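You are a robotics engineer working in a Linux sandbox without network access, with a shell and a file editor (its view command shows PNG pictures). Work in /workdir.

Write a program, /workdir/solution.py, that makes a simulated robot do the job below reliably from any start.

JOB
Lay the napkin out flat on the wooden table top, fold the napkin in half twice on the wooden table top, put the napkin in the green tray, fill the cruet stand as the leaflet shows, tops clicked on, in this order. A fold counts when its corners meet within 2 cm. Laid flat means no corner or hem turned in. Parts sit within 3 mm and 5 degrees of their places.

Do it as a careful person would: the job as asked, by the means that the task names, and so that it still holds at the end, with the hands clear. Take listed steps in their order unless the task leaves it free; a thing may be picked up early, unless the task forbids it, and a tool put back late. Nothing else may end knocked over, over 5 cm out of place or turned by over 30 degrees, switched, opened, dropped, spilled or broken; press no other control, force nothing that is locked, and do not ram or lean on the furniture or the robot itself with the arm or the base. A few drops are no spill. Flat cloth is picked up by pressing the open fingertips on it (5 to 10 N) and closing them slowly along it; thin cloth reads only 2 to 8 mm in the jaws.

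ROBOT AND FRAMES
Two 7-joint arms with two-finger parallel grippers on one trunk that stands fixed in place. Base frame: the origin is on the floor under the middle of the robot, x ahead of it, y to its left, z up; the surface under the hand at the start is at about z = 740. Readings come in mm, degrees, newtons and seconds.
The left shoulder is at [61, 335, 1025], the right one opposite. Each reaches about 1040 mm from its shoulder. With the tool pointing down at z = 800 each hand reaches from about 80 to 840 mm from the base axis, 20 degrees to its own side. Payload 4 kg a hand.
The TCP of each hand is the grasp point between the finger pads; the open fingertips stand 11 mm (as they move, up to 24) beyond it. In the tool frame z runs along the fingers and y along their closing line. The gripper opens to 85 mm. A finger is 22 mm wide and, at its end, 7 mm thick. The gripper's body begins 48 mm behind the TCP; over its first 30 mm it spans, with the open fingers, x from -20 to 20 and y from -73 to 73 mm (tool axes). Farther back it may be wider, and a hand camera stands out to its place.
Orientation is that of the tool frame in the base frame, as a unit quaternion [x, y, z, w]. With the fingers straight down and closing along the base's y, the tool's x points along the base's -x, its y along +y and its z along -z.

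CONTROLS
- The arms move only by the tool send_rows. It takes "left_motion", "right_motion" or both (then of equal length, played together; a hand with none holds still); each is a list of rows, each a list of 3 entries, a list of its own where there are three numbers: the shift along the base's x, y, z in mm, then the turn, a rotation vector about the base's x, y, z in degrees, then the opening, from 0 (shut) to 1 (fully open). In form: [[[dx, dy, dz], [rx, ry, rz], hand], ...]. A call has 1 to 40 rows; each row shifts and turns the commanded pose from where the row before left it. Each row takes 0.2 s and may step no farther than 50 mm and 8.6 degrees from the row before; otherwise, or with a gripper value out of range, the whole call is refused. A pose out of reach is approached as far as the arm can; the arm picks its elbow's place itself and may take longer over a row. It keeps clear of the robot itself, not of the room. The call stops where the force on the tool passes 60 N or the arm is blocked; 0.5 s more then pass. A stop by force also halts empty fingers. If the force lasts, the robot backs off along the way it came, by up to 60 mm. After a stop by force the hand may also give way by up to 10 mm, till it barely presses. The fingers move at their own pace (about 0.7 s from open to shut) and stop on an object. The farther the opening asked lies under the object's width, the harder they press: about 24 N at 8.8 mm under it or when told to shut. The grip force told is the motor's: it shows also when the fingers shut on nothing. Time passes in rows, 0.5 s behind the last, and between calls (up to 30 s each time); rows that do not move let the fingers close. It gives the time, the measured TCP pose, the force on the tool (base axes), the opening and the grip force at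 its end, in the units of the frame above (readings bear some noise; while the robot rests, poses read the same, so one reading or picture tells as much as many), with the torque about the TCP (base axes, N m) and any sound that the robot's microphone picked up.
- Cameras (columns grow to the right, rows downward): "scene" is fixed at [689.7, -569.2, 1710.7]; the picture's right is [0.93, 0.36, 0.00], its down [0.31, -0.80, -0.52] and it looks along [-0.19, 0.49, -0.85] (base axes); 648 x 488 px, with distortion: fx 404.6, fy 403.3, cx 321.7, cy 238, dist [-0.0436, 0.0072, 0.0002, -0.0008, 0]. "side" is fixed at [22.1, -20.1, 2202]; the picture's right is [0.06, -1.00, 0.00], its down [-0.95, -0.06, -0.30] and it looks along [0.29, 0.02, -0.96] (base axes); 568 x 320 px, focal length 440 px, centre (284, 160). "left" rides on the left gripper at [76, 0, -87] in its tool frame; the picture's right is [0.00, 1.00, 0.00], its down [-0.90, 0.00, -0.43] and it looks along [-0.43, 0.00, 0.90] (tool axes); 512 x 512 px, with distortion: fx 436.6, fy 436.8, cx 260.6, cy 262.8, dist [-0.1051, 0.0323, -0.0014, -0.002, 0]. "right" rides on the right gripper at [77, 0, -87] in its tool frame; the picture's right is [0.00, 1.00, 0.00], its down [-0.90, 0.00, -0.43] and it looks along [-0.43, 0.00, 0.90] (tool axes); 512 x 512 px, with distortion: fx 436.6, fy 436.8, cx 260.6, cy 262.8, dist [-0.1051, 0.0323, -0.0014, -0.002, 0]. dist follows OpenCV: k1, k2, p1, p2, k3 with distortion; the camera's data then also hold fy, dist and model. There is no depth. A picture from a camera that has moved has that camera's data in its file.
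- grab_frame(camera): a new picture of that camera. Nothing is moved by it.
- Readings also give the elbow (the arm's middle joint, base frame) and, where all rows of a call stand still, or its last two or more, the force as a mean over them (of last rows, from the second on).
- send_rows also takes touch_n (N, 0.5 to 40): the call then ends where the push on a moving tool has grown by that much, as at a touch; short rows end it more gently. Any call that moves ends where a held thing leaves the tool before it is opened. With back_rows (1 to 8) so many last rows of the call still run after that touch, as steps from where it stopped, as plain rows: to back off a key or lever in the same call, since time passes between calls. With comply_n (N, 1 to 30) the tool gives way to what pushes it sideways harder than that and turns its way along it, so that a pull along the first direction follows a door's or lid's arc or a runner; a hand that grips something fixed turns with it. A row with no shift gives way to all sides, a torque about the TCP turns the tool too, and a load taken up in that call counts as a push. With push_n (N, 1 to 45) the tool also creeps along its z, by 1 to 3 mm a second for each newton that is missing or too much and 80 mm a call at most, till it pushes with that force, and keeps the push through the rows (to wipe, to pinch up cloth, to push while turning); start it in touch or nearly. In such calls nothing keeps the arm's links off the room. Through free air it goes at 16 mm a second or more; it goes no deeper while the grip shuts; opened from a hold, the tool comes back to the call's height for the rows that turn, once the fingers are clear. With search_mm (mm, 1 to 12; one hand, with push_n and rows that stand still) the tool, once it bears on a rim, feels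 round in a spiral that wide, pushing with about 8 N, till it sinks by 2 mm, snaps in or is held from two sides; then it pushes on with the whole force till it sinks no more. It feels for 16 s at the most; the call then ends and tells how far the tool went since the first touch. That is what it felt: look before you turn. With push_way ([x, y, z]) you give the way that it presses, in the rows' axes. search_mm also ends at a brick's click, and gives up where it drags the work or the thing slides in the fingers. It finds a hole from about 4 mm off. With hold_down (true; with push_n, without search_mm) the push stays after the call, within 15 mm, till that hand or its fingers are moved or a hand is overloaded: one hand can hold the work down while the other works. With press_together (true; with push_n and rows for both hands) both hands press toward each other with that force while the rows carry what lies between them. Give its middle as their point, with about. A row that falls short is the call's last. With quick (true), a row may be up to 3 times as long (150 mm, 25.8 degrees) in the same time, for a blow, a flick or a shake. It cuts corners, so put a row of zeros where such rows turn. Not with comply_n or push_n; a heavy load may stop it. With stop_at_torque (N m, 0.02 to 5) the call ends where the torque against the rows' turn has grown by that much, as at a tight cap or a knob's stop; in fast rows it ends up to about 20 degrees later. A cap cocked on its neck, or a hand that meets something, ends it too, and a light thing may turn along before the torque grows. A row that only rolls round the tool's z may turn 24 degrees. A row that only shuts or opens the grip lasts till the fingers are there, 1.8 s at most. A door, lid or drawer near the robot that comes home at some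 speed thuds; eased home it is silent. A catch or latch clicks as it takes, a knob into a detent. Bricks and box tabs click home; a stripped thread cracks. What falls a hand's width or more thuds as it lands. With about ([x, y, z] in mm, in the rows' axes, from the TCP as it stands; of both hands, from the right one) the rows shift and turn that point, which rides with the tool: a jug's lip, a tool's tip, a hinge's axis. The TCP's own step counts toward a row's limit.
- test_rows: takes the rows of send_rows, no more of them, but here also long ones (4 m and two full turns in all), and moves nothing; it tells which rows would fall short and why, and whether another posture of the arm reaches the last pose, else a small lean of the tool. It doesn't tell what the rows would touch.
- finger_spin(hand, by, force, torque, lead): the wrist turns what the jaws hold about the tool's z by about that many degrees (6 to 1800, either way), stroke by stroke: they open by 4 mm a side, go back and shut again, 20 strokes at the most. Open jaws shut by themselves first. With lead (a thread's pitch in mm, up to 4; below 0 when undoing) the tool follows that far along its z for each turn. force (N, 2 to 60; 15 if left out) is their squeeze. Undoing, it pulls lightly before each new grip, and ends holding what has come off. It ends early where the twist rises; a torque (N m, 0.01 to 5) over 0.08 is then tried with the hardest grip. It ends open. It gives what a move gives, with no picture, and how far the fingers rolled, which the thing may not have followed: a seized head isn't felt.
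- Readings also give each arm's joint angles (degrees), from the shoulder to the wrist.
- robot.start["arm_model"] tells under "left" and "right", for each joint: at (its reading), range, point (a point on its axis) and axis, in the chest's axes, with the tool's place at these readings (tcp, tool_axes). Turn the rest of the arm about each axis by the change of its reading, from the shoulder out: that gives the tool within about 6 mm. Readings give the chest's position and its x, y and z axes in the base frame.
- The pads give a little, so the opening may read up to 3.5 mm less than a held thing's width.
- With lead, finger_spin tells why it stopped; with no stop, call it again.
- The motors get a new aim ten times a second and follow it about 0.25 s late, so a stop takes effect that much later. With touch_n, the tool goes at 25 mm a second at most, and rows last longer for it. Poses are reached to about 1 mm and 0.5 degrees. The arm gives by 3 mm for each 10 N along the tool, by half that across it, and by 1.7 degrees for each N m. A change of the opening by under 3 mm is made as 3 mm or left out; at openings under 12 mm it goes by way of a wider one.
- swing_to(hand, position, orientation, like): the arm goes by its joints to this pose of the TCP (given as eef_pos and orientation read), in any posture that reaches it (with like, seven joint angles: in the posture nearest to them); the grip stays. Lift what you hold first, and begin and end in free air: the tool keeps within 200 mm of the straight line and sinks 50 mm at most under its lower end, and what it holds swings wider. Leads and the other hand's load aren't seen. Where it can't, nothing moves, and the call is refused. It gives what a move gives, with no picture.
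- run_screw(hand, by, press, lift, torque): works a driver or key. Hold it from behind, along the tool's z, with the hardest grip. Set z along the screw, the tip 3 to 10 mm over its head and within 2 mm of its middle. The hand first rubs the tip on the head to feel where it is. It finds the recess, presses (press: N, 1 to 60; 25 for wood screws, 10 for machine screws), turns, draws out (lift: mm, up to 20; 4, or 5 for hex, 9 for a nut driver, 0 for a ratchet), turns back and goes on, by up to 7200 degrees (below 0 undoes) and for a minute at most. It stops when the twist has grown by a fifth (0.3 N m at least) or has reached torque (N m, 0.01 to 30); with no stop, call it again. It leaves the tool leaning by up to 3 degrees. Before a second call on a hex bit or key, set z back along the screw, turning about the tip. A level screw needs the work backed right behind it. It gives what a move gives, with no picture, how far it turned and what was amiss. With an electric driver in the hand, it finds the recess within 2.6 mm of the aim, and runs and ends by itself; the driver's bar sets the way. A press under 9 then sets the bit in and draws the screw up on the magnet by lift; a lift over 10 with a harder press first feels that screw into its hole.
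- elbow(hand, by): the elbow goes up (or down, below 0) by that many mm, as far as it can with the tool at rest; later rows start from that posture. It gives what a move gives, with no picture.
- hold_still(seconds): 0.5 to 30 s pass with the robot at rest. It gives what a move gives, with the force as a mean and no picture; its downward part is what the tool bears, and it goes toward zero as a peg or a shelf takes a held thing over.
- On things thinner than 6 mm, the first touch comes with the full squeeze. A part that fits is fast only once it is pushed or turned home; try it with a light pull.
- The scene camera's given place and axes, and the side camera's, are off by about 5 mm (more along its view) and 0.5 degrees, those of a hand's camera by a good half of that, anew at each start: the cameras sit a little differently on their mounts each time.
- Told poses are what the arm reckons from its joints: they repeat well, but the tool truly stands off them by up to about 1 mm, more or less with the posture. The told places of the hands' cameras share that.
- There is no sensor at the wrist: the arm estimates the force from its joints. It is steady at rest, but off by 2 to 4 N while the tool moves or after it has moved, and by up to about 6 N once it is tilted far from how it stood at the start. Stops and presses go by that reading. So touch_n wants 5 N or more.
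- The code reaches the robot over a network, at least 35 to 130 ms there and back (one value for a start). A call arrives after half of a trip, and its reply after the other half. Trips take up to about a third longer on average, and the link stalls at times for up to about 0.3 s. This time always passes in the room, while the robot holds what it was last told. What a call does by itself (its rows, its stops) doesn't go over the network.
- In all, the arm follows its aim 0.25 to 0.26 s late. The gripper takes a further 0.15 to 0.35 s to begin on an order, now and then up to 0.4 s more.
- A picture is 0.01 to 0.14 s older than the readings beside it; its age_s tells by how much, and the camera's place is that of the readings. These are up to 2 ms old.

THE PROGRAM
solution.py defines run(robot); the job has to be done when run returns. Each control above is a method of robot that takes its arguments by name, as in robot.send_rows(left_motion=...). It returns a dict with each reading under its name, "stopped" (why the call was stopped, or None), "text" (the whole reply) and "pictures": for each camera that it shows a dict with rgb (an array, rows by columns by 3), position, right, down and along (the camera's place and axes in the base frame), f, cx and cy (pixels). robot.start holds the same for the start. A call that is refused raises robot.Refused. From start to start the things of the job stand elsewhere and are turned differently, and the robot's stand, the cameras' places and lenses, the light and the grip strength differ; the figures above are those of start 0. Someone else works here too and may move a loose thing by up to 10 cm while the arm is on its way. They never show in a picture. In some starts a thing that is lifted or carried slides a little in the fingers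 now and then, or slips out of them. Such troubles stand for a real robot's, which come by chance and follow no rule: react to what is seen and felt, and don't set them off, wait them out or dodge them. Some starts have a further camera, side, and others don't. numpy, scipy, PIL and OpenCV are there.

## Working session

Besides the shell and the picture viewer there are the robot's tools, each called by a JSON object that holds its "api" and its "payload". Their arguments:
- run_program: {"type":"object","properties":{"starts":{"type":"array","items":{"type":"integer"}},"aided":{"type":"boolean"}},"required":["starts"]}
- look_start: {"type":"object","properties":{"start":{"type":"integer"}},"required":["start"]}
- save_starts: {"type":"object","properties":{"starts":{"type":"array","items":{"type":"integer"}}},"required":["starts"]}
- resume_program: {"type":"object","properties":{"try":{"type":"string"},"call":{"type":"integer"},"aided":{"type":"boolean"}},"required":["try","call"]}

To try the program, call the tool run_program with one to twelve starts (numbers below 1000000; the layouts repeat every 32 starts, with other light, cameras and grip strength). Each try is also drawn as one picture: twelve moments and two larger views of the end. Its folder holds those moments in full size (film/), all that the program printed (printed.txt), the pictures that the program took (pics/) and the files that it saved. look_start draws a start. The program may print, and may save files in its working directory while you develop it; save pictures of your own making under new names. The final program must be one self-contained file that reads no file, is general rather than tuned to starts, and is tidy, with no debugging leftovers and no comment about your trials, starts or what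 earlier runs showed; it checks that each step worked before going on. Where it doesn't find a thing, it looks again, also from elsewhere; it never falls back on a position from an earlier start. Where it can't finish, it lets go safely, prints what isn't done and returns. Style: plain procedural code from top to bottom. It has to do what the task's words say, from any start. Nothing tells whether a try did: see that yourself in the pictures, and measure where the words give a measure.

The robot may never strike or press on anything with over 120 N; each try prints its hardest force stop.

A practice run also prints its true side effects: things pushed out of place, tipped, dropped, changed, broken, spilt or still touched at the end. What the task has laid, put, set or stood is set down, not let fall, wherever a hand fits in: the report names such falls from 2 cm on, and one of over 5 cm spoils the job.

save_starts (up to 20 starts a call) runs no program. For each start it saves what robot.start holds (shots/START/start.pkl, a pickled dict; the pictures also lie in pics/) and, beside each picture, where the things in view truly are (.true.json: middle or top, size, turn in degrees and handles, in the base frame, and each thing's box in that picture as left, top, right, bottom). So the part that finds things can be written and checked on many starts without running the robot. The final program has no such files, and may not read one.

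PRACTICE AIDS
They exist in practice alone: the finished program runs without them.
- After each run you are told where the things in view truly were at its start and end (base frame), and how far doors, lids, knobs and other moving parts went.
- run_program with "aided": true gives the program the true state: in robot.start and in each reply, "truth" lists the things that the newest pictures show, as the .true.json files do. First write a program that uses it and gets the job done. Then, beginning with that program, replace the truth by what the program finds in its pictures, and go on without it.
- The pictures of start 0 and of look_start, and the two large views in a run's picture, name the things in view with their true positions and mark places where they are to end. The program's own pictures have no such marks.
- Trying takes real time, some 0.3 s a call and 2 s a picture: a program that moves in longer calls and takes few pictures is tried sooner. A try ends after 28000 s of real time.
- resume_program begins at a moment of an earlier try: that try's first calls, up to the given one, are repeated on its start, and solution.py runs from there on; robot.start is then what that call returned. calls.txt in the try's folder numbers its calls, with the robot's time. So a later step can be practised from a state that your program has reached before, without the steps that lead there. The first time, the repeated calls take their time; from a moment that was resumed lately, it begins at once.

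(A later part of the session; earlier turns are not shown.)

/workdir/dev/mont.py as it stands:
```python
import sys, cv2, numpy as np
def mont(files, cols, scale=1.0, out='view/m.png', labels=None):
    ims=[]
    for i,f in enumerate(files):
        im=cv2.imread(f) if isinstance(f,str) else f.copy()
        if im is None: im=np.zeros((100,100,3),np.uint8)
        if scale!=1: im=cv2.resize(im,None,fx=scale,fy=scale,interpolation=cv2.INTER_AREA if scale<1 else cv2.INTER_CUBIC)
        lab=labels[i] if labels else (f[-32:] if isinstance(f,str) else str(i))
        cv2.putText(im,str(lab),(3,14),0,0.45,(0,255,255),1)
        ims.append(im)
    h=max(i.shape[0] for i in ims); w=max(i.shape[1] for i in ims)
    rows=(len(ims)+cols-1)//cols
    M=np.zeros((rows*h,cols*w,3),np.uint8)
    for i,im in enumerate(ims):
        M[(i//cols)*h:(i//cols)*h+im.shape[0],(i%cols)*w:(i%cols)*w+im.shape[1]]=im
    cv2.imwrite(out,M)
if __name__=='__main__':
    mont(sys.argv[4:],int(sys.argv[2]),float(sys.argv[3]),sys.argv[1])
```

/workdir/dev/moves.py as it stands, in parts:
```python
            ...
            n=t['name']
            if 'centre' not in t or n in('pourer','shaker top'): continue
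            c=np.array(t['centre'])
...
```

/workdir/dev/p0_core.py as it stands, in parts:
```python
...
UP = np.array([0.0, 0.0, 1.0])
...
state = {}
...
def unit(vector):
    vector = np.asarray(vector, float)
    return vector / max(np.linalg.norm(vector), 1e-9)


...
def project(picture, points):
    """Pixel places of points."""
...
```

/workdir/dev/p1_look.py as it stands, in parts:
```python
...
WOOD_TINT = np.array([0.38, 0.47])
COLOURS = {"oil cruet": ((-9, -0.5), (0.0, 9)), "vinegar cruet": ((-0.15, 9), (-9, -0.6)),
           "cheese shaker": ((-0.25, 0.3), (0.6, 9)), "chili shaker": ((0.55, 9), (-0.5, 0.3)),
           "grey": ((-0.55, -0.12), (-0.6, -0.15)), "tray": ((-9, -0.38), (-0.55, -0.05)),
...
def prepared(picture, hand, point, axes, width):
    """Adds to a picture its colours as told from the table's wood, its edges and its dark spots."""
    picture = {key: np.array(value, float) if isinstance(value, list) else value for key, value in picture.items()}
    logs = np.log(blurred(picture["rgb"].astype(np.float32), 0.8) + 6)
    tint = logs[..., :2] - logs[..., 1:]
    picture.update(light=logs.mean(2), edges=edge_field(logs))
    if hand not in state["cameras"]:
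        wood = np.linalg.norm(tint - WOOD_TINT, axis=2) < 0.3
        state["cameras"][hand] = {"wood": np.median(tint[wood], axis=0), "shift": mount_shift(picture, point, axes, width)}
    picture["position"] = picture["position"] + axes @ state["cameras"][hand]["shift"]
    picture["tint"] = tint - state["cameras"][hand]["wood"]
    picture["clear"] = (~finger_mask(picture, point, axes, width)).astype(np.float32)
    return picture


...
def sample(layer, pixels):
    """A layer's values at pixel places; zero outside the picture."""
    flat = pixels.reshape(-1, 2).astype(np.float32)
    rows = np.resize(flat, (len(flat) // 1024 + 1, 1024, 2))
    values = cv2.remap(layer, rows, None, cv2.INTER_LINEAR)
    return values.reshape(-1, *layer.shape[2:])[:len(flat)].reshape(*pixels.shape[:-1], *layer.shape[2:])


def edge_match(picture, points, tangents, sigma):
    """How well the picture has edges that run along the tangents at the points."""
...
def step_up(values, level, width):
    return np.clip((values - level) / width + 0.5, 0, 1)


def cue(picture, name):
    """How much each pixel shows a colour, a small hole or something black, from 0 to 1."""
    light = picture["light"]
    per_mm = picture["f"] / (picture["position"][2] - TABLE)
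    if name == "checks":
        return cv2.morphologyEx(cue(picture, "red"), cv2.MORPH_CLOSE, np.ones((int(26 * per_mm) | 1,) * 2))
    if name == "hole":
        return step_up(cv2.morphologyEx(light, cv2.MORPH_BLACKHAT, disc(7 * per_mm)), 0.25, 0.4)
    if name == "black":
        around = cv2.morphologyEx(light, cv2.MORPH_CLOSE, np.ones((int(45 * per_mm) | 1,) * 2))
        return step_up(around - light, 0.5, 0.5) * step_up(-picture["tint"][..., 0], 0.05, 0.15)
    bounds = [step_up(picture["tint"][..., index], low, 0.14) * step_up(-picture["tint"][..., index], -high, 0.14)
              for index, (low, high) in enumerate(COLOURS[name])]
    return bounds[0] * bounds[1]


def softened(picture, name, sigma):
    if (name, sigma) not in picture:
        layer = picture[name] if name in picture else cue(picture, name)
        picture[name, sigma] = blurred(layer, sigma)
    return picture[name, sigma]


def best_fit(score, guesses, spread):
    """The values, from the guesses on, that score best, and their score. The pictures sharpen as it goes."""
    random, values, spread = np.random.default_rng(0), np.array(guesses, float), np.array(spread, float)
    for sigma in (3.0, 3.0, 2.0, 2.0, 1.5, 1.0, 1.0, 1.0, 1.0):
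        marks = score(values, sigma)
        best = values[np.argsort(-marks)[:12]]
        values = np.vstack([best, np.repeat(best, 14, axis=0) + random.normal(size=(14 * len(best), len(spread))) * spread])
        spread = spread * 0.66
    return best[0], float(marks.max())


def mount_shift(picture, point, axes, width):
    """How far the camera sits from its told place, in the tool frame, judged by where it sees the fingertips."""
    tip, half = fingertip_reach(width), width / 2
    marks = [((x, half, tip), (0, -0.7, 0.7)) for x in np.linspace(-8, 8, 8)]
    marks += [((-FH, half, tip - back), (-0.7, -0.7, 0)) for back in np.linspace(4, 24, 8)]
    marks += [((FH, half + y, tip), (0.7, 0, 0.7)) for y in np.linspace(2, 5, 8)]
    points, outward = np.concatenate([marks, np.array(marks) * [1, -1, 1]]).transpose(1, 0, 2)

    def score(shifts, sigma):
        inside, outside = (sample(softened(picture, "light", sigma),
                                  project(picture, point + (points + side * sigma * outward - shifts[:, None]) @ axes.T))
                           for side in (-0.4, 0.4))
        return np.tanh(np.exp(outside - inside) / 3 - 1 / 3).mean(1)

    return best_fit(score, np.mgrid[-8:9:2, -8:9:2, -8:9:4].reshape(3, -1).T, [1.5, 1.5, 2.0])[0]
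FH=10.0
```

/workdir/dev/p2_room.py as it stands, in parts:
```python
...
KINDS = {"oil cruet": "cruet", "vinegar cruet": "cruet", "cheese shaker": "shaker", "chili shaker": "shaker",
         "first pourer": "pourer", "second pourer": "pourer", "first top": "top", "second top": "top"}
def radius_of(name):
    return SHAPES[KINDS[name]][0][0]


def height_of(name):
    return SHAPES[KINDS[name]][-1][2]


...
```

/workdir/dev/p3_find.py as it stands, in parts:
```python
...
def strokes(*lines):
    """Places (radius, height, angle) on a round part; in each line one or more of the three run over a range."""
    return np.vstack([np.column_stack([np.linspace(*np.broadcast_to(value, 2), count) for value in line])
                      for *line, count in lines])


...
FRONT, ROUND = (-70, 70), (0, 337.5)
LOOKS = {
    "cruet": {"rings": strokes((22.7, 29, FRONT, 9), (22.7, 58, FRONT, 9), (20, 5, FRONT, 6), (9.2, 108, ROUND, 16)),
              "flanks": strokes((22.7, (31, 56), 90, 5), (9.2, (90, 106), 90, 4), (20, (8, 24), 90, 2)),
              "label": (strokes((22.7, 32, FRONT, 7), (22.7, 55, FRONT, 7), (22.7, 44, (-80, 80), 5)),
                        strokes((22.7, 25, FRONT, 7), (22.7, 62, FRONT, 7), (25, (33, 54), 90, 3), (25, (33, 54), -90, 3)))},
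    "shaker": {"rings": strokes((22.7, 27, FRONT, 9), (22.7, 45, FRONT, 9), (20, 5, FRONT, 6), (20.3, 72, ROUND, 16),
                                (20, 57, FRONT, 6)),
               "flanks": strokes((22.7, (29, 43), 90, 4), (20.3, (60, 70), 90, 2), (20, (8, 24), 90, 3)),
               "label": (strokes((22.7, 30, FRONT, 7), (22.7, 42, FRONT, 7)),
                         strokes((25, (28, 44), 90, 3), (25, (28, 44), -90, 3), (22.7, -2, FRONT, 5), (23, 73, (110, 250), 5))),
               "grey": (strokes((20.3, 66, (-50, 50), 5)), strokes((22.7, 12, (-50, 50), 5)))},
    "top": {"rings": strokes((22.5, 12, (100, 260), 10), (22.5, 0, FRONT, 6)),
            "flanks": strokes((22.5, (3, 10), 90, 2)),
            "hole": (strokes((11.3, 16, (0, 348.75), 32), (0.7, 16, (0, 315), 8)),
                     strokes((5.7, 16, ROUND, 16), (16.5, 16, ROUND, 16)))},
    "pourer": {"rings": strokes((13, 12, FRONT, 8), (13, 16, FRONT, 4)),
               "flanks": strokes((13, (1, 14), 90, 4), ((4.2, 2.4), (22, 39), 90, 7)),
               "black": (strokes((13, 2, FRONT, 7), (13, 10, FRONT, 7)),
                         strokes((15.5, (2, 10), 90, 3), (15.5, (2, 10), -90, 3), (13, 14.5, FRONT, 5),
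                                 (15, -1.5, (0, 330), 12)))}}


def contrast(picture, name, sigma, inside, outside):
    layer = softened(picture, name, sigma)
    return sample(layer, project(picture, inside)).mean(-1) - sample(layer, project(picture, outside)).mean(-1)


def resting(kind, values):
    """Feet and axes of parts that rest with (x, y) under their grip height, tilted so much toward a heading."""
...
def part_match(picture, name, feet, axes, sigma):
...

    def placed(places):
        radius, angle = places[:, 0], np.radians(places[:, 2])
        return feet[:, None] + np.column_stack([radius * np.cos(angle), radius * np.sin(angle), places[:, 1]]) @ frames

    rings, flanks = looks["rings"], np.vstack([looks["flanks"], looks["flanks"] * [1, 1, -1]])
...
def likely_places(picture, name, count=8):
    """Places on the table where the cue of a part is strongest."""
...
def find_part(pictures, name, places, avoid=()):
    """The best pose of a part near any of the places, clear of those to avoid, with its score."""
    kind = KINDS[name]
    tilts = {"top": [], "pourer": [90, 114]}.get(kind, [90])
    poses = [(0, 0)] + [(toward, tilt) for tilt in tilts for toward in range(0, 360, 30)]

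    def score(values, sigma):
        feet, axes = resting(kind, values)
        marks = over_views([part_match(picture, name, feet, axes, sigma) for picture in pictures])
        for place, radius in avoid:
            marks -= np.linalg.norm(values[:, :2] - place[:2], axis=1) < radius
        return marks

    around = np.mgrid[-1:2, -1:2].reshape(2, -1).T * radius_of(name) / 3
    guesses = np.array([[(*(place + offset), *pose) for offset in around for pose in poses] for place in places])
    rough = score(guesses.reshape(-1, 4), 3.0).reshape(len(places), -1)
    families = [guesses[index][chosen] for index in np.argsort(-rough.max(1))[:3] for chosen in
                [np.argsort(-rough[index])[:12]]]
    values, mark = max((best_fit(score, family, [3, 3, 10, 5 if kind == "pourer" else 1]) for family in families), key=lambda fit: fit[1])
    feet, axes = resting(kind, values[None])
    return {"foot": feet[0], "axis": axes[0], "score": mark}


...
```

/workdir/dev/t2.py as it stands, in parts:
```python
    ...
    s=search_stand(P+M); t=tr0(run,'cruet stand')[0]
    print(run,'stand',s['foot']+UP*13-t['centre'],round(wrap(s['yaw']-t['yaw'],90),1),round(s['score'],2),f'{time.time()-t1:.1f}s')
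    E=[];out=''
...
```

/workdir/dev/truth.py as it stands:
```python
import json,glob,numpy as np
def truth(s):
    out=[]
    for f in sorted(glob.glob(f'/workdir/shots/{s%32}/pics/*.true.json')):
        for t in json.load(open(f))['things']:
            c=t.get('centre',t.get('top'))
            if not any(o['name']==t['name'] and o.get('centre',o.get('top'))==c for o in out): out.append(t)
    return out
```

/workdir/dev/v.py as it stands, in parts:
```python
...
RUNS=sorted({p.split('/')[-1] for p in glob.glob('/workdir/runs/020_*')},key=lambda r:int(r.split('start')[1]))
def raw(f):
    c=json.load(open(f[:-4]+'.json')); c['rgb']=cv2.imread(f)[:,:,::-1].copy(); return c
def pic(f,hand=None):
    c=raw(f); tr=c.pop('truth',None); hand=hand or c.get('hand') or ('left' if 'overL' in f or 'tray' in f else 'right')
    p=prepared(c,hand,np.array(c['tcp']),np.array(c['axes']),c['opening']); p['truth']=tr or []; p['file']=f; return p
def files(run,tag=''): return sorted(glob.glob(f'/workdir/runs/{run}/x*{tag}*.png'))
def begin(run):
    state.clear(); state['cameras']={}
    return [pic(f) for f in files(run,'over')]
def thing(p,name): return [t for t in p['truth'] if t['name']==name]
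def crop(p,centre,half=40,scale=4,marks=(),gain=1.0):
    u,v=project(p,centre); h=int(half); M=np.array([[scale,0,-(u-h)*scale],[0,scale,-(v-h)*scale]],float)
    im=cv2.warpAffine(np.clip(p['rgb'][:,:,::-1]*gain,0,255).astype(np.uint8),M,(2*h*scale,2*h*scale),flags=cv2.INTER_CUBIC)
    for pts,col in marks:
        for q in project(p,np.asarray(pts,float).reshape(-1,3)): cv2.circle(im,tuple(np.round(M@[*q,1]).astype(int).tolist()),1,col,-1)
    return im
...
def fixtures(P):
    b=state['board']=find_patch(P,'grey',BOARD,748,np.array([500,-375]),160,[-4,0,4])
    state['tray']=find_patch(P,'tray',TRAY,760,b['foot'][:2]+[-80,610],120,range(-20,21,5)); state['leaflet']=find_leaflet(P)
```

```bash
cd /workdir/dev; cat > t3.py <<'E'
from v import *
import sys
TN={'first-top':'shaker top','second-top':'shaker top','first-pourer':'pourer','second-pourer':'pourer'}
ims=[]
def overlay(p,name,f):
    looks=LOOKS[KINDS[name]]; a=f['axis']; s=unit(np.cross(a,p['position']-f['foot'])); fr=np.stack([np.cross(s,a),s,a])
    pl=lambda q:f['foot']+np.c_[q[:,0]*np.cos(np.radians(q[:,2])),q[:,0]*np.sin(np.radians(q[:,2])),q[:,1]]@fr
    small=KINDS[name] in('top','pourer')
    return crop(p,f['foot']+a*height_of(name)/2,*((43,3) if small else (65,2)),[(pl(np.vstack([looks['rings'],looks['flanks'],looks['flanks']*[1,1,-1]])),(255,255,0))],1.3)
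if __name__=='__main__':
  for run in RUNS:
    P=begin(run); fixtures(P); out=''
    for name in KINDS:
      if sys.argv[1] not in name+KINDS[name]: continue
      for f in files(run,name.replace(' ','-')):
        p=pic(f); T=thing(p,TN.get(name.replace(' ','-'),name))
        if not T: continue
        t=min(T,key=lambda t:np.linalg.norm(project(p,t['centre'])-[256,230])); t1=time.time()
        r=find_part([p],name,[np.array(t['centre'][:2])+[4,-3]])
        e=r['foot']+r['axis']*height_of(name)/2-t['centre']; ax=p['axes'][:2,0]; ax=unit(ax)
        out+=f" [{e[:2]@ax:.1f} {e[0]*-ax[1]+e[1]*ax[0]:.1f} {e[2]:.1f}] t{np.degrees(np.arccos(r['axis'][2])):.0f}/{t['tilt']} s{r['score']:.2f};"
        ims.append(overlay(p,name,r))
    print(run[4:],state['cameras']['right']['shift'],out,f'{time.time()-t1:.1f}s' if out else '')
  mont(ims[:24],6,1,'../view/m.png')
E
for k in top pourer cruet shaker; do echo $k; python3 t3.py $k; cp ../view/m.png ../view/m_$k.png; done
```

```text
top
start0 [-2.2  1.  -1.7]  [2.5 0.7 0.0] t0/0 s1.17; [1.8 0.1 0.0] t0/0 s1.13; 0.0s
start1 [ 2.1  1.4 -0.9]  
start4 [0.1 0.1 4. ]  
start5 [-1.4  1.2 -1. ]  [1.5 0.8 0.0] t0/0 s1.23; [1.8 1.0 0.0] t0/0 s1.22; 0.0s
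start6 [ 1.1  0.9 -3.2]  [2.4 2.0 0.0] t0/0 s1.13; [2.2 1.9 0.0] t0/0 s1.17; 0.0s
start8 [-0.2  0.6 -1.1]  [2.5 0.3 0.0] t0/0 s1.24; [1.4 0.4 0.7] t12/11 s1.19; 0.0s
start9 [ 0.8 -2.9 -3.6]  
start15 [ 0.1 -3.2  2.2]  [3.4 -0.1 0.0] t0/0 s1.13; [3.0 -0.2 0.0] t0/0 s1.18; 0.0s
start16 [-1.4  2.8  0.7]  [1.4 0.0 0.0] t0/0 s1.12; [1.4 -0.4 0.0] t0/0 s1.11; 0.0s
start17 [ 5.8 -1.6  2.6]  [2.8 -1.4 0.0] t0/0 s1.09; [2.2 -1.4 0.0] t0/0 s1.12; 0.0s
start20 [ 4.2 -2.1 -2.4]  [1.7 1.3 0.0] t0/0 s1.18; [1.7 0.9 0.0] t0/0 s1.15; 0.0s
start26 [ 2.   2.2 -1.5]  
pourer
start0 [-2.2  1.  -1.7]  [4.9 20.6 2.4] t121/114 s0.46; [9.3 22.8 -2.3] t111/90 s0.50; 0.0s
start1 [ 2.1  1.4 -0.9]  
start4 [0.1 0.1 4. ]  
start5 [-1.4  1.2 -1. ]  [0.0 -20.6 -0.7] t121/90 s0.40; [-24.2 -4.8 -0.6] t97/90 s0.58; 0.0s
start6 [ 1.1  0.9 -3.2]  [-14.4 15.7 -2.2] t116/90 s0.46; [14.4 -17.6 -0.4] t122/90 s0.52; 0.0s
start8 [-0.2  0.6 -1.1]  [2.0 0.8 -0.4] t122/90 s0.59; [5.8 -1.2 7.0] t0/90 s0.52; 0.0s
start9 [ 0.8 -2.9 -3.6]  
start15 [ 0.1 -3.2  2.2]  [20.4 -8.8 -2.4] t115/90 s0.45; [-11.9 6.8 0.2] t108/118 s0.52; 0.0s
start16 [-1.4  2.8  0.7]  [4.2 3.0 7.0] t0/90 s0.54; [10.3 4.9 7.0] t0/90 s0.47; 0.1s
start17 [ 5.8 -1.6  2.6]  [15.3 -19.9 -1.3] t103/90 s0.39; [3.8 -1.3 2.2] t83/90 s0.80; 0.0s
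start20 [ 4.2 -2.1 -2.4]  [3.5 0.8 2.3] t83/90 s0.68; [-2.9 -21.4 -1.9] t108/90 s0.54; 0.0s
start26 [ 2.   2.2 -1.5]  
cruet
start0 [-2.2  1.  -1.7]  [2.1 0.9 0.0] t0/0 s0.79; [3.2 -0.4 0.7] t91/90 s0.78; 0.0s
start1 [ 2.1  1.4 -0.9]  [2.2 0.5 0.0] t0/0 s0.75; [2.1 0.7 0.0] t0/0 s0.80; 0.0s
start4 [0.1 0.1 4. ]  [1.3 1.0 0.0] t0/0 s0.80; [0.9 1.0 0.0] t0/0 s0.76; 0.0s
start5 [-1.4  1.2 -1. ]  [1.0 -0.3 0.0] t0/0 s0.81; [1.6 0.5 0.0] t0/0 s0.81; 0.0s
start6 [ 1.1  0.9 -3.2]  [1.8 1.4 0.0] t0/0 s0.78; [0.9 1.4 0.0] t0/0 s0.81; 0.0s
start8 [-0.2  0.6 -1.1]  [1.1 -0.3 0.0] t0/0 s0.80; [1.4 0.7 0.0] t0/0 s0.76; 0.0s
start9 [ 0.8 -2.9 -3.6]  
start15 [ 0.1 -3.2  2.2]  [1.8 -1.3 0.0] t0/0 s0.76; [1.9 -2.1 0.0] t0/0 s0.74; 0.0s
start16 [-1.4  2.8  0.7]  [0.6 -0.5 0.0] t0/0 s0.76; [-0.1 -0.0 0.0] t0/0 s0.62; 0.0s
start17 [ 5.8 -1.6  2.6]  [3.0 -1.4 0.6] t90/90 s0.87; [1.7 -1.1 0.0] t0/0 s0.75; 0.0s
start20 [ 4.2 -2.1 -2.4]  [1.2 0.2 0.0] t0/0 s0.72; [1.4 0.9 0.0] t0/0 s0.75; 0.0s
start26 [ 2.   2.2 -1.5]  
shaker
start0 [-2.2  1.  -1.7]  [0.9 1.5 0.0] t0/0 s0.73; [0.4 0.9 0.0] t0/0 s0.72; 0.0s
start1 [ 2.1  1.4 -0.9]  
start4 [0.1 0.1 4. ]  [2.3 1.2 -0.4] t90/90 s0.97; [0.1 0.1 0.0] t0/0 s0.81; 0.0s
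start5 [-1.4  1.2 -1. ]  [-0.1 0.4 0.0] t0/0 s0.71; [-1.2 0.7 0.0] t0/0 s0.73; 0.0s
start6 [ 1.1  0.9 -3.2]  [1.7 1.7 0.0] t0/0 s0.68; [0.1 1.4 0.0] t0/0 s0.72; 0.0s
start8 [-0.2  0.6 -1.1]  [0.4 0.3 0.0] t0/0 s0.79; [0.9 0.0 0.0] t0/0 s0.76; 0.0s
start9 [ 0.8 -2.9 -3.6]  
start15 [ 0.1 -3.2  2.2]  [1.0 -1.0 0.0] t0/0 s0.79; [0.4 -0.6 0.0] t0/0 s0.80; 0.0s
start16 [-1.4  2.8  0.7]  [1.0 -1.4 0.0] t0/0 s0.63; [0.2 -0.3 0.0] t0/0 s0.71; 0.0s
start17 [ 5.8 -1.6  2.6]  [0.5 -0.9 0.0] t0/0 s0.65; [3.9 -1.9 1.7] t92/90 s0.98; 0.0s
start20 [ 4.2 -2.1 -2.4]  [0.7 0.3 0.0] t0/0 s0.76; [0.5 0.7 0.0] t0/0 s0.73; 0.0s
start26 [ 2.   2.2 -1.5]  
```

View /workdir/view/m_pourer.png

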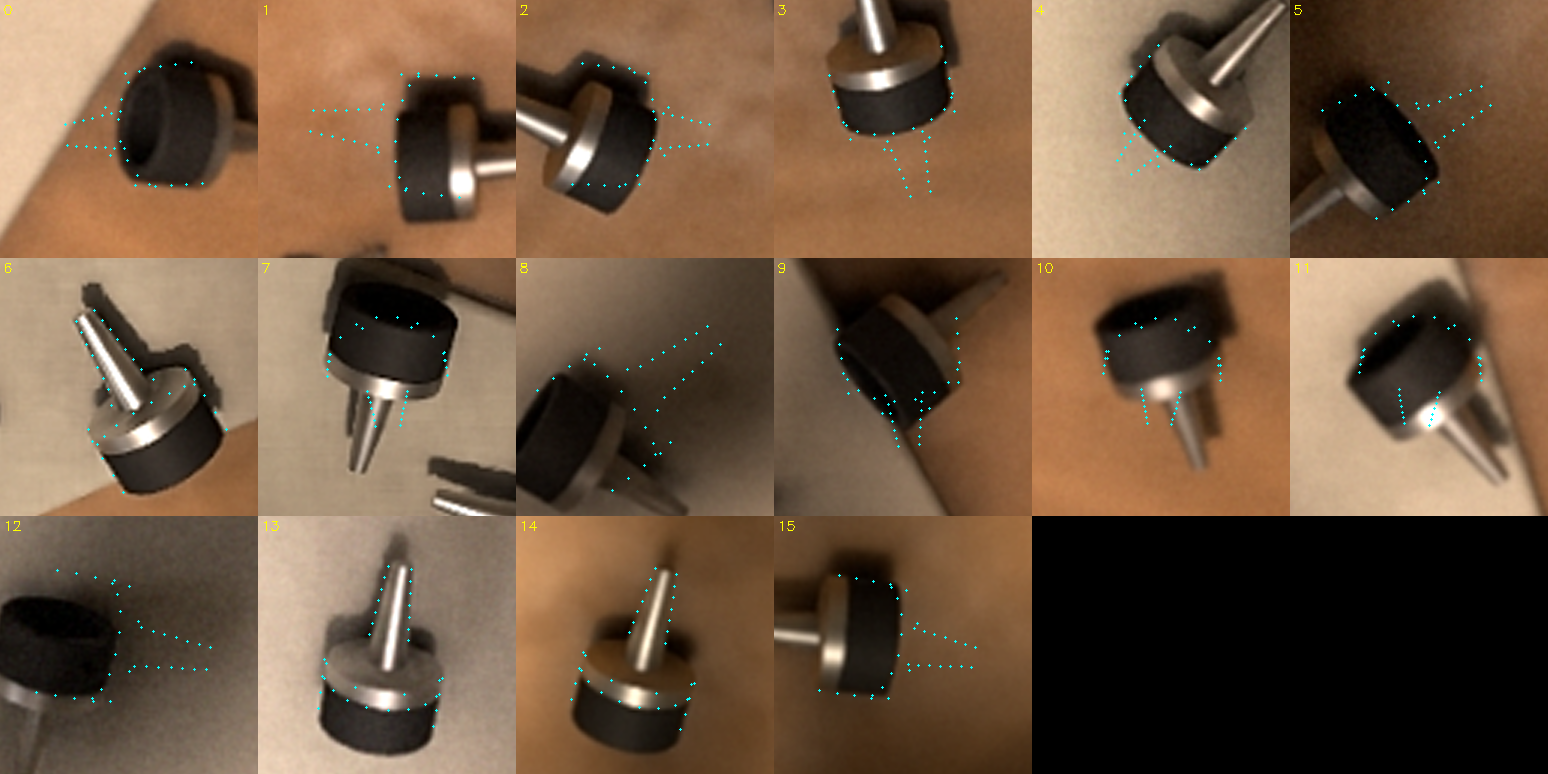

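View /workdir/view/m_shaker.png

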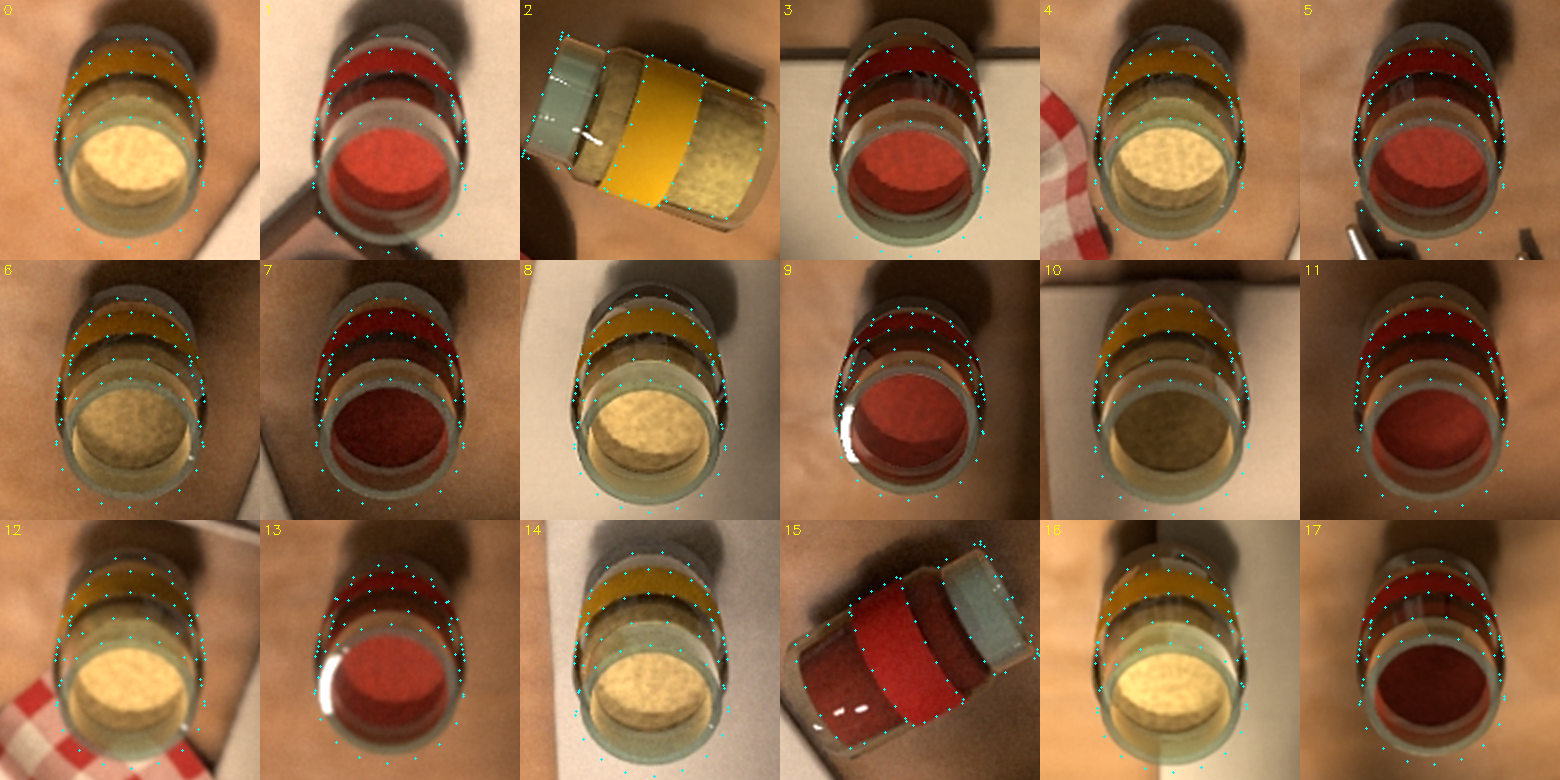

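```bash
cd /workdir/dev; python3 - <<'E'
from v import *
# finger geometry: best score as function of constants
Ps=[]
for run in RUNS:
    P=begin(run); Ps+= [P[0],P[1]]
def fitm(p,near,far,dz,thick):
    tip,half=11+dz,p['opening']/2; point,axes=p['tcp'],p['axes']; q=dict(p); q['position']=np.array(raw(p['file'])['position'])
    marks = [((x, half, tip), (0, -0.7, 0.7)) for x in np.linspace(-8, 8, 8)]
    marks += [((-far, half, tip - back), (-0.7, -0.7, 0)) for back in np.linspace(4, 24, 8)]
    marks += [((near, half + y, tip), (0.7, 0, 0.7)) for y in np.linspace(2, 5, 8)]
    points, outward = np.concatenate([marks, np.array(marks) * [1, -1, 1]]).transpose(1, 0, 2)
    def score(shifts, sigma):
        inside, outside = (sample(softened(q, "light", sigma),project(q, point + (points + side * sigma * outward - shifts[:, None]) @ axes.T)) for side in (-0.4, 0.4))
        return np.tanh(np.exp(outside - inside) / 3 - 1 / 3).mean(1)
    return best_fit(score, np.mgrid[-8:9:2, -8:9:2, -8:9:4].reshape(3, -1).T, [1.5, 1.5, 2.0])
for near,far,dz in [(10,10,0),(9,9,0),(9.5,9.5,0),(8,11,0),(9,11,0),(8,10,0),(11,11,0),(8.5,8.5,0),(9,10,0),(7,11,0)]:
    R=[fitm(p,near,far,dz,0) for p in Ps]; S=np.array([r[0] for r in R]); print(near,far,dz,round(np.mean([r[1] for r in R]),3),S.mean(0),S.std(0))
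E
```

```text
10 10 0 0.408 [ 1.3 -0.  -0.3] [2.3 2.  3.3]
9 9 0 0.376 [ 1.4  0.  -1.3] [2.2 2.  3.4]
9.5 9.5 0 0.431 [ 1.3 -0.  -0.8] [2.2 2.  3.3]
8 11 0 0.429 [-0.1 -0.  -0.8] [2.2 2.  3.4]
9 11 0 0.411 [ 0.3 -0.  -0.4] [2.3 2.  3.3]
8 10 0 0.375 [ 0.4  0.  -1.3] [2.2 2.  3.4]
11 11 0 0.305 [ 1.5  0.3 -0.9] [2.7 2.9 4.3]
8.5 8.5 0 0.317 [ 1.3  0.  -2. ] [2.1 2.1 3.4]
9 10 0 0.433 [ 0.8 -0.  -0.8] [2.3 2.  3.3]
7 11 0 0.37 [-0.6  0.  -1.4] [2.2 2.  3.4]
```

```bash
cd /workdir/dev; python3 - <<'E'
s=open('p1_look.py').read()
s=s.replace('(-FH, half','(-11, half').replace('(FH, half','(8, half').replace('FH=10.0\n','').replace('for x in np.linspace(-8, 8, 8)','for x in np.linspace(-9, 6, 8)')
open('p1_look.py','w').write(s)
E
python3 - <<'E'
from v import *
# radial/axial edge profile of upright shakers and cruets at the true pose (with per-picture xy refined)
for kind,names in (('shaker',('cheese shaker','chili shaker')),('cruet',('oil cruet','vinegar cruet'))):
  acc=[]
  rs=np.arange(6,26,0.5); ss=np.arange(0,114,1.0)
  for run in RUNS:
    P=begin(run); fixtures(P)
    for name in names:
      for f in files(run,name.replace(' ','-')):
        p=pic(f); T=thing(p,name)
        if not T or T[0]['tilt']>3: continue
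        foot=np.array(T[0]['centre'])-UP*height_of(name)/2; s=unit(np.cross(UP,p['position']-foot)); fr=np.stack([np.cross(s,UP),s,UP])
        out=[]
        for ang in (np.linspace(-70,70,15),np.linspace(110,250,15)):
          R,S,A=np.meshgrid(rs,ss,np.radians(ang),indexing='ij')
          pts=foot+np.stack([R*np.cos(A),R*np.sin(A),S],-1)@fr; tan=np.stack([-np.sin(A),np.cos(A),0*A],-1)@fr
          out.append(edge_match(p,pts,tan,0.6).mean(-1))
        acc.append(out)
  acc=np.mean(acc,0)
  for k,a in enumerate((acc[0],acc[1],acc.mean(0))):
    pk=np.argwhere((a==ndimage.maximum_filter(a,(5,7)))&(a>0.25)); print(kind,['front','back','both'][k],[(float(rs[i]),int(ss[j]),round(float(a[i,j]),2)) for i,j in pk])
  i=int(np.argmin(abs(rs-22.5))); a=acc[0][i]; print('  r22.5 front peaks',[(int(ss[j]),round(float(a[j]),2)) for j in range(1,len(a)-1) if a[j]>max(a[j-1],a[j+1],0.2)])
E
```

```text
shaker front [(16.0, 71, 0.56), (18.5, 57, 0.61), (20.5, 41, 0.55), (21.5, 0, 0.51), (21.5, 24, 0.69)]
shaker back [(9.0, 61, 0.31), (14.0, 52, 0.36), (16.0, 60, 0.52), (16.5, 71, 0.54), (24.5, 44, 0.37), (25.5, 31, 0.26)]
shaker both [(11.5, 57, 0.36), (13.5, 65, 0.48), (15.5, 49, 0.43), (16.0, 72, 0.54), (18.0, 44, 0.33), (18.0, 56, 0.56), (20.5, 40, 0.4), (20.5, 63, 0.51), (22.5, 47, 0.45), (23.5, 33, 0.41), (25.5, 40, 0.37)]
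  r22.5 front peaks [(3, 0.48), (28, 0.68), (46, 0.53), (68, 0.43), (79, 0.28), (85, 0.29)]
cruet front [(7.0, 21, 0.25), (7.0, 105, 0.33), (7.5, 86, 0.37), (8.5, 92, 0.35), (15.5, 66, 0.6), (19.5, 50, 0.47), (21.5, 0, 0.5), (22.0, 27, 0.63), (22.5, 59, 0.51)]
cruet back [(7.5, 110, 0.46), (22.0, 67, 0.32)]
cruet both [(8.5, 108, 0.39), (16.5, 69, 0.39), (23.0, 30, 0.35), (23.5, 62, 0.37)]
  r22.5 front peaks [(2, 0.49), (28, 0.63), (59, 0.51), (82, 0.29)]
```

```bash
cd /workdir/dev; python3 - <<'E'
s=open('p3_find.py').read()
a=s.index('LOOKS = {'); b=s.index('def contrast')
s=s[:a]+'''LOOKS = {
    "cruet": {"rings": strokes((22.7, 29, FRONT, 9), (22.7, 59, FRONT, 9), (20, 4, FRONT, 6), (8.8, 108, ROUND, 16)),
              "flanks": strokes((22.7, (31, 56), 90, 5), (9.2, (90, 106), 90, 4), (20, (8, 24), 90, 2)),
              "label": (strokes((22.7, 32, FRONT, 7), (22.7, 56, FRONT, 7), (22.7, 44, (-80, 80), 5)),
                        strokes((22.7, 25, FRONT, 7), (22.7, 63, FRONT, 7), (25, (33, 54), 90, 3), (25, (33, 54), -90, 3)))},
    "shaker": {"rings": strokes((22.7, 27.5, FRONT, 9), (22.7, 45.5, FRONT, 9), (20, 4, FRONT, 6), (16.2, 72, ROUND, 16),
                                (18.5, 57, FRONT, 6)),
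               "flanks": strokes((22.7, (29, 43), 90, 4), (18.8, (60, 70), 90, 2), (20, (8, 24), 90, 3)),
               "label": (strokes((22.7, 30, FRONT, 7), (22.7, 43, FRONT, 7)),
                         strokes((25, (28, 44), 90, 3), (25, (28, 44), -90, 3), (22.7, -2, FRONT, 5), (22, 73, (110, 250), 5))),
               "grey": (strokes((18.8, 66, (-50, 50), 5)), strokes((22.7, 12, (-50, 50), 5)))},
    "top": {"rings": strokes((22.5, 12, (100, 260), 10), (22.5, 0, FRONT, 6)),
            "flanks": strokes((22.5, (3, 10), 90, 2)),
            "hole": (strokes((11.3, 16, (0, 348.75), 32), (0.7, 16, (0, 315), 8)),
                     strokes((5.7, 16, ROUND, 16), (16.5, 16, ROUND, 16)))},
    "pourer": {"rings": strokes((13, 12, FRONT, 8), (13, 0, FRONT, 8)),
               "flanks": strokes((13, (2, 14), 90, 4), ((4.0, 2.3), (23, 39), 90, 7)),
               "black": (strokes((13, 2, FRONT, 7), (13, 10, FRONT, 7)),
                         strokes((15, (2, 10), 90, 4), (15, (2, 10), -90, 4), (13, 14.5, FRONT, 7), (14, -2, FRONT, 7)))}}


'''+s[b:]
s=s.replace('''    def placed(places):
        radius, angle = places[:, 0], np.radians(places[:, 2])
        return feet[:, None] + np.column_stack([radius * np.cos(angle), radius * np.sin(angle), places[:, 1]]) @ frames
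''','''    from_below = ((picture["position"] - feet) * axes).sum(1) < 0

    def placed(places):
        radius, angle = places[:, 0], np.radians(places[:, 2])
        front = radius * np.cos(angle) * np.where(from_below[:, None] & (places[:, 1] <= 0), -1, 1)
        return feet[:, None] + np.stack(np.broadcast_arrays(front, radius * np.sin(angle), places[:, 1]), -1) @ frames
''')
a=s.index('    around = np.mgrid'); b=s.index('    feet, axes = resting(kind, values[None])')
s=s[:a]+'''    around = np.mgrid[-2:3, -2:3].reshape(2, -1).T * radius_of(name) / 4
    guesses = np.array([[(*(place + offset), *pose) for offset in around for pose in poses] for place in places])
    rough = score(guesses.reshape(-1, 4), 2.0).reshape(len(places), -1)
    spread = [2.5, 2.5, 8, 5 if kind == "pourer" else 1]
    fits = [best_fit(score, guesses[index][np.argsort(-rough[index])[:30]], spread) for index in np.argsort(-rough.max(1))[:3]]
    values, mark = max(fits, key=lambda fit: fit[1])
'''+s[b:]
s=s.replace('range(0, 360, 30)','range(0, 360, 20)')
open('p3_find.py','w').write(s)
s=open('p1_look.py').read()
s=s.replace('(3.0, 3.0, 2.0, 2.0, 1.5, 1.0, 1.0, 1.0, 1.0)','(2.0, 2.0, 2.0, 1.0, 1.0, 1.0, 1.0, 1.0, 1.0)')
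s=s.replace('''        return step_up(around - light, 0.5, 0.5) * step_up(-picture["tint"][..., 0], 0.05, 0.15)''','''        return step_up(around - light, 0.6, 1.0) * step_up(-picture["tint"][..., 0], 0.1, 0.2)''')
open('p1_look.py','w').write(s)
s=open('t3.py').read()
s=s.replace("r=find_part([p],name,[np.array(t['centre'][:2])+[4,-3]])","L=likely_places(p,name); L=L[np.linalg.norm(L-t['centre'][:2],axis=1)<28]; r=find_part([p],name,list(L) or [np.array(t['centre'][:2])]); out+=f' n{len(L)}'")
open('t3.py','w').write(s)
E
for k in pourer cruet shaker top; do echo $k; python3 t3.py $k | grep s0\\.\\\|s1\\. | cut -c1-9,27-; cp ../view/m.png ../view/m_$k.png; done
```

```text
pourer
start0 [-1 [1.2 -0.0 0.6] t112/114 s0.76; n1 [2.1 -0.1 -0.0] t90/90 s0.69; 0.1s
start5 [-1 [-0.4 -0.0 -0.0] t90/90 s0.78; n1 [1.0 0.7 2.3] t83/90 s0.84; 0.1s
start6 [-1 [1.9 1.5 1.8] t85/90 s0.86; n1 [-0.6 0.9 0.3] t89/90 s0.87; 0.1s
start8 [-1 [1.7 0.9 1.7] t85/90 s0.82; n1 [0.5 1.1 0.3] t89/90 s0.85; 0.1s
start15 [n1 [0.8 -0.9 0.4] t89/90 s0.69; n1 [0.4 -0.9 0.7] t114/118 s0.75; 0.1s
start16 [n1 [-0.6 0.2 1.2] t87/90 s0.78; n1 [2.6 -2.3 -0.3] t94/90 s0.77; 0.1s
start17 [n1 [0.7 -1.1 0.4] t89/90 s0.67; n1 [1.9 -1.4 2.1] t84/90 s0.93; 0.1s
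start20 [n1 [2.0 0.6 3.1] t80/90 s0.69; n1 [0.0 0.9 -0.0] t91/90 s0.70; 0.1s
cruet
start0 [-1 [23.1 -4.1 -31.5] t90/0 s0.36; n1 [1.4 -0.5 1.0] t89/90 s0.79; 0.1s
start1 [ 1 [0.6 -1.5 -31.5] t90/0 s0.34; n1 [2.0 -0.8 -32.4] t87/0 s0.34; 0.1s
start4 [-1 [24.8 -4.8 0.0] t0/0 s0.27; n1 [1.8 -0.3 -31.0] t92/0 s0.31; 0.1s
start5 [-1 [1.6 -0.3 -31.9] t89/0 s0.35; n1 [3.5 1.6 -30.9] t92/0 s0.29; 0.0s
start6 [-1 [2.1 0.8 -32.1] t88/0 s0.34; n1 [23.5 2.4 -29.3] t88/0 s0.31; 0.1s
start8 [-1 [2.0 0.3 -31.1] t90/0 s0.31; n1 [0.7 -1.2 -32.2] t88/0 s0.34; 0.1s
start15 [n1 [3.2 -1.0 -30.6] t89/0 s0.30; n1 [25.3 -8.0 0.0] t0/0 s0.26; 0.0s
start16 [n1 [0.8 -1.5 -32.0] t88/0 s0.30; n1 [27.3 -6.6 0.0] t0/0 s0.30; 0.0s
start17 [n1 [1.7 -1.6 1.7] t89/90 s0.88; n1 [3.1 -1.6 -31.2] t90/0 s0.31; 0.1s
start20 [n1 [2.3 1.3 -30.6] t89/0 s0.35; n1 [2.1 0.0 -30.4] t89/0 s0.36; 0.0s
shaker
start0 [-1 [-0.3 1.4 0.0] t0/0 s0.75; n2 [-0.6 0.7 0.0] t0/0 s0.78; 0.1s
start4 [-1 [0.3 1.1 -0.4] t90/90 s1.05; n2 [-0.8 -0.0 0.0] t0/0 s0.88; 0.1s
start5 [-1 [-1.1 0.2 0.0] t0/0 s0.72; n2 [-1.9 0.5 0.0] t0/0 s0.76; 0.1s
start6 [-1 [0.5 1.7 0.0] t0/0 s0.71; n2 [-0.7 1.4 0.0] t0/0 s0.78; 0.1s
start8 [-1 [-0.8 0.0 0.0] t0/0 s0.80; n2 [-0.6 0.0 0.0] t0/0 s0.87; 0.1s
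start15 [n1 [-0.2 -0.9 0.0] t0/0 s0.82; n2 [-0.5 -0.6 0.0] t0/0 s0.87; 0.1s
start16 [n1 [15.6 -2.8 -13.4] t90/0 s0.37; n2 [-1.0 -0.4 0.0] t0/0 s0.78; 0.1s
start17 [n1 [14.2 -3.6 -11.6] t93/0 s0.37; n1 [1.9 -1.7 1.7] t92/90 s1.01; 0.1s
start20 [n1 [23.5 -0.5 -14.0] t89/0 s0.38; n2 [-0.5 0.7 0.0] t0/0 s0.80; 0.1s
top
start0 [-1 [7.3 -8.2 0.0] t0/0 s0.50; n1 [11.5 5.6 0.0] t0/0 s0.47; 0.0s
start5 [-0 [-0.3 0.7 0.0] t0/0 s1.23; n2 [-0.2 0.9 0.0] t0/0 s1.22; 0.1s
start6 [-0 [0.7 1.9 0.0] t0/0 s1.14; n1 [0.6 2.1 0.0] t0/0 s1.17; 0.0s
start8 [-0 [0.7 0.3 0.0] t0/0 s1.24; n1 [16.3 -4.1 -4.0] t0/11 s0.37; 0.0s
start15 [n0 [1.8 -0.1 0.0] t0/0 s1.13; n1 [12.5 1.5 0.0] t0/0 s0.44; 0.0s
start16 [n1 [8.9 -6.7 0.0] t0/0 s0.42; n1 [7.3 -9.3 0.0] t0/0 s0.40; 0.0s
start17 [n0 [1.1 -1.2 0.0] t0/0 s1.09; n0 [0.5 -1.3 0.0] t0/0 s1.12; 0.0s
start20 [n1 [-12.2 -1.0 0.0] t0/0 s0.65; n0 [-0.1 0.9 0.0] t0/0 s1.15; 0.0s
```

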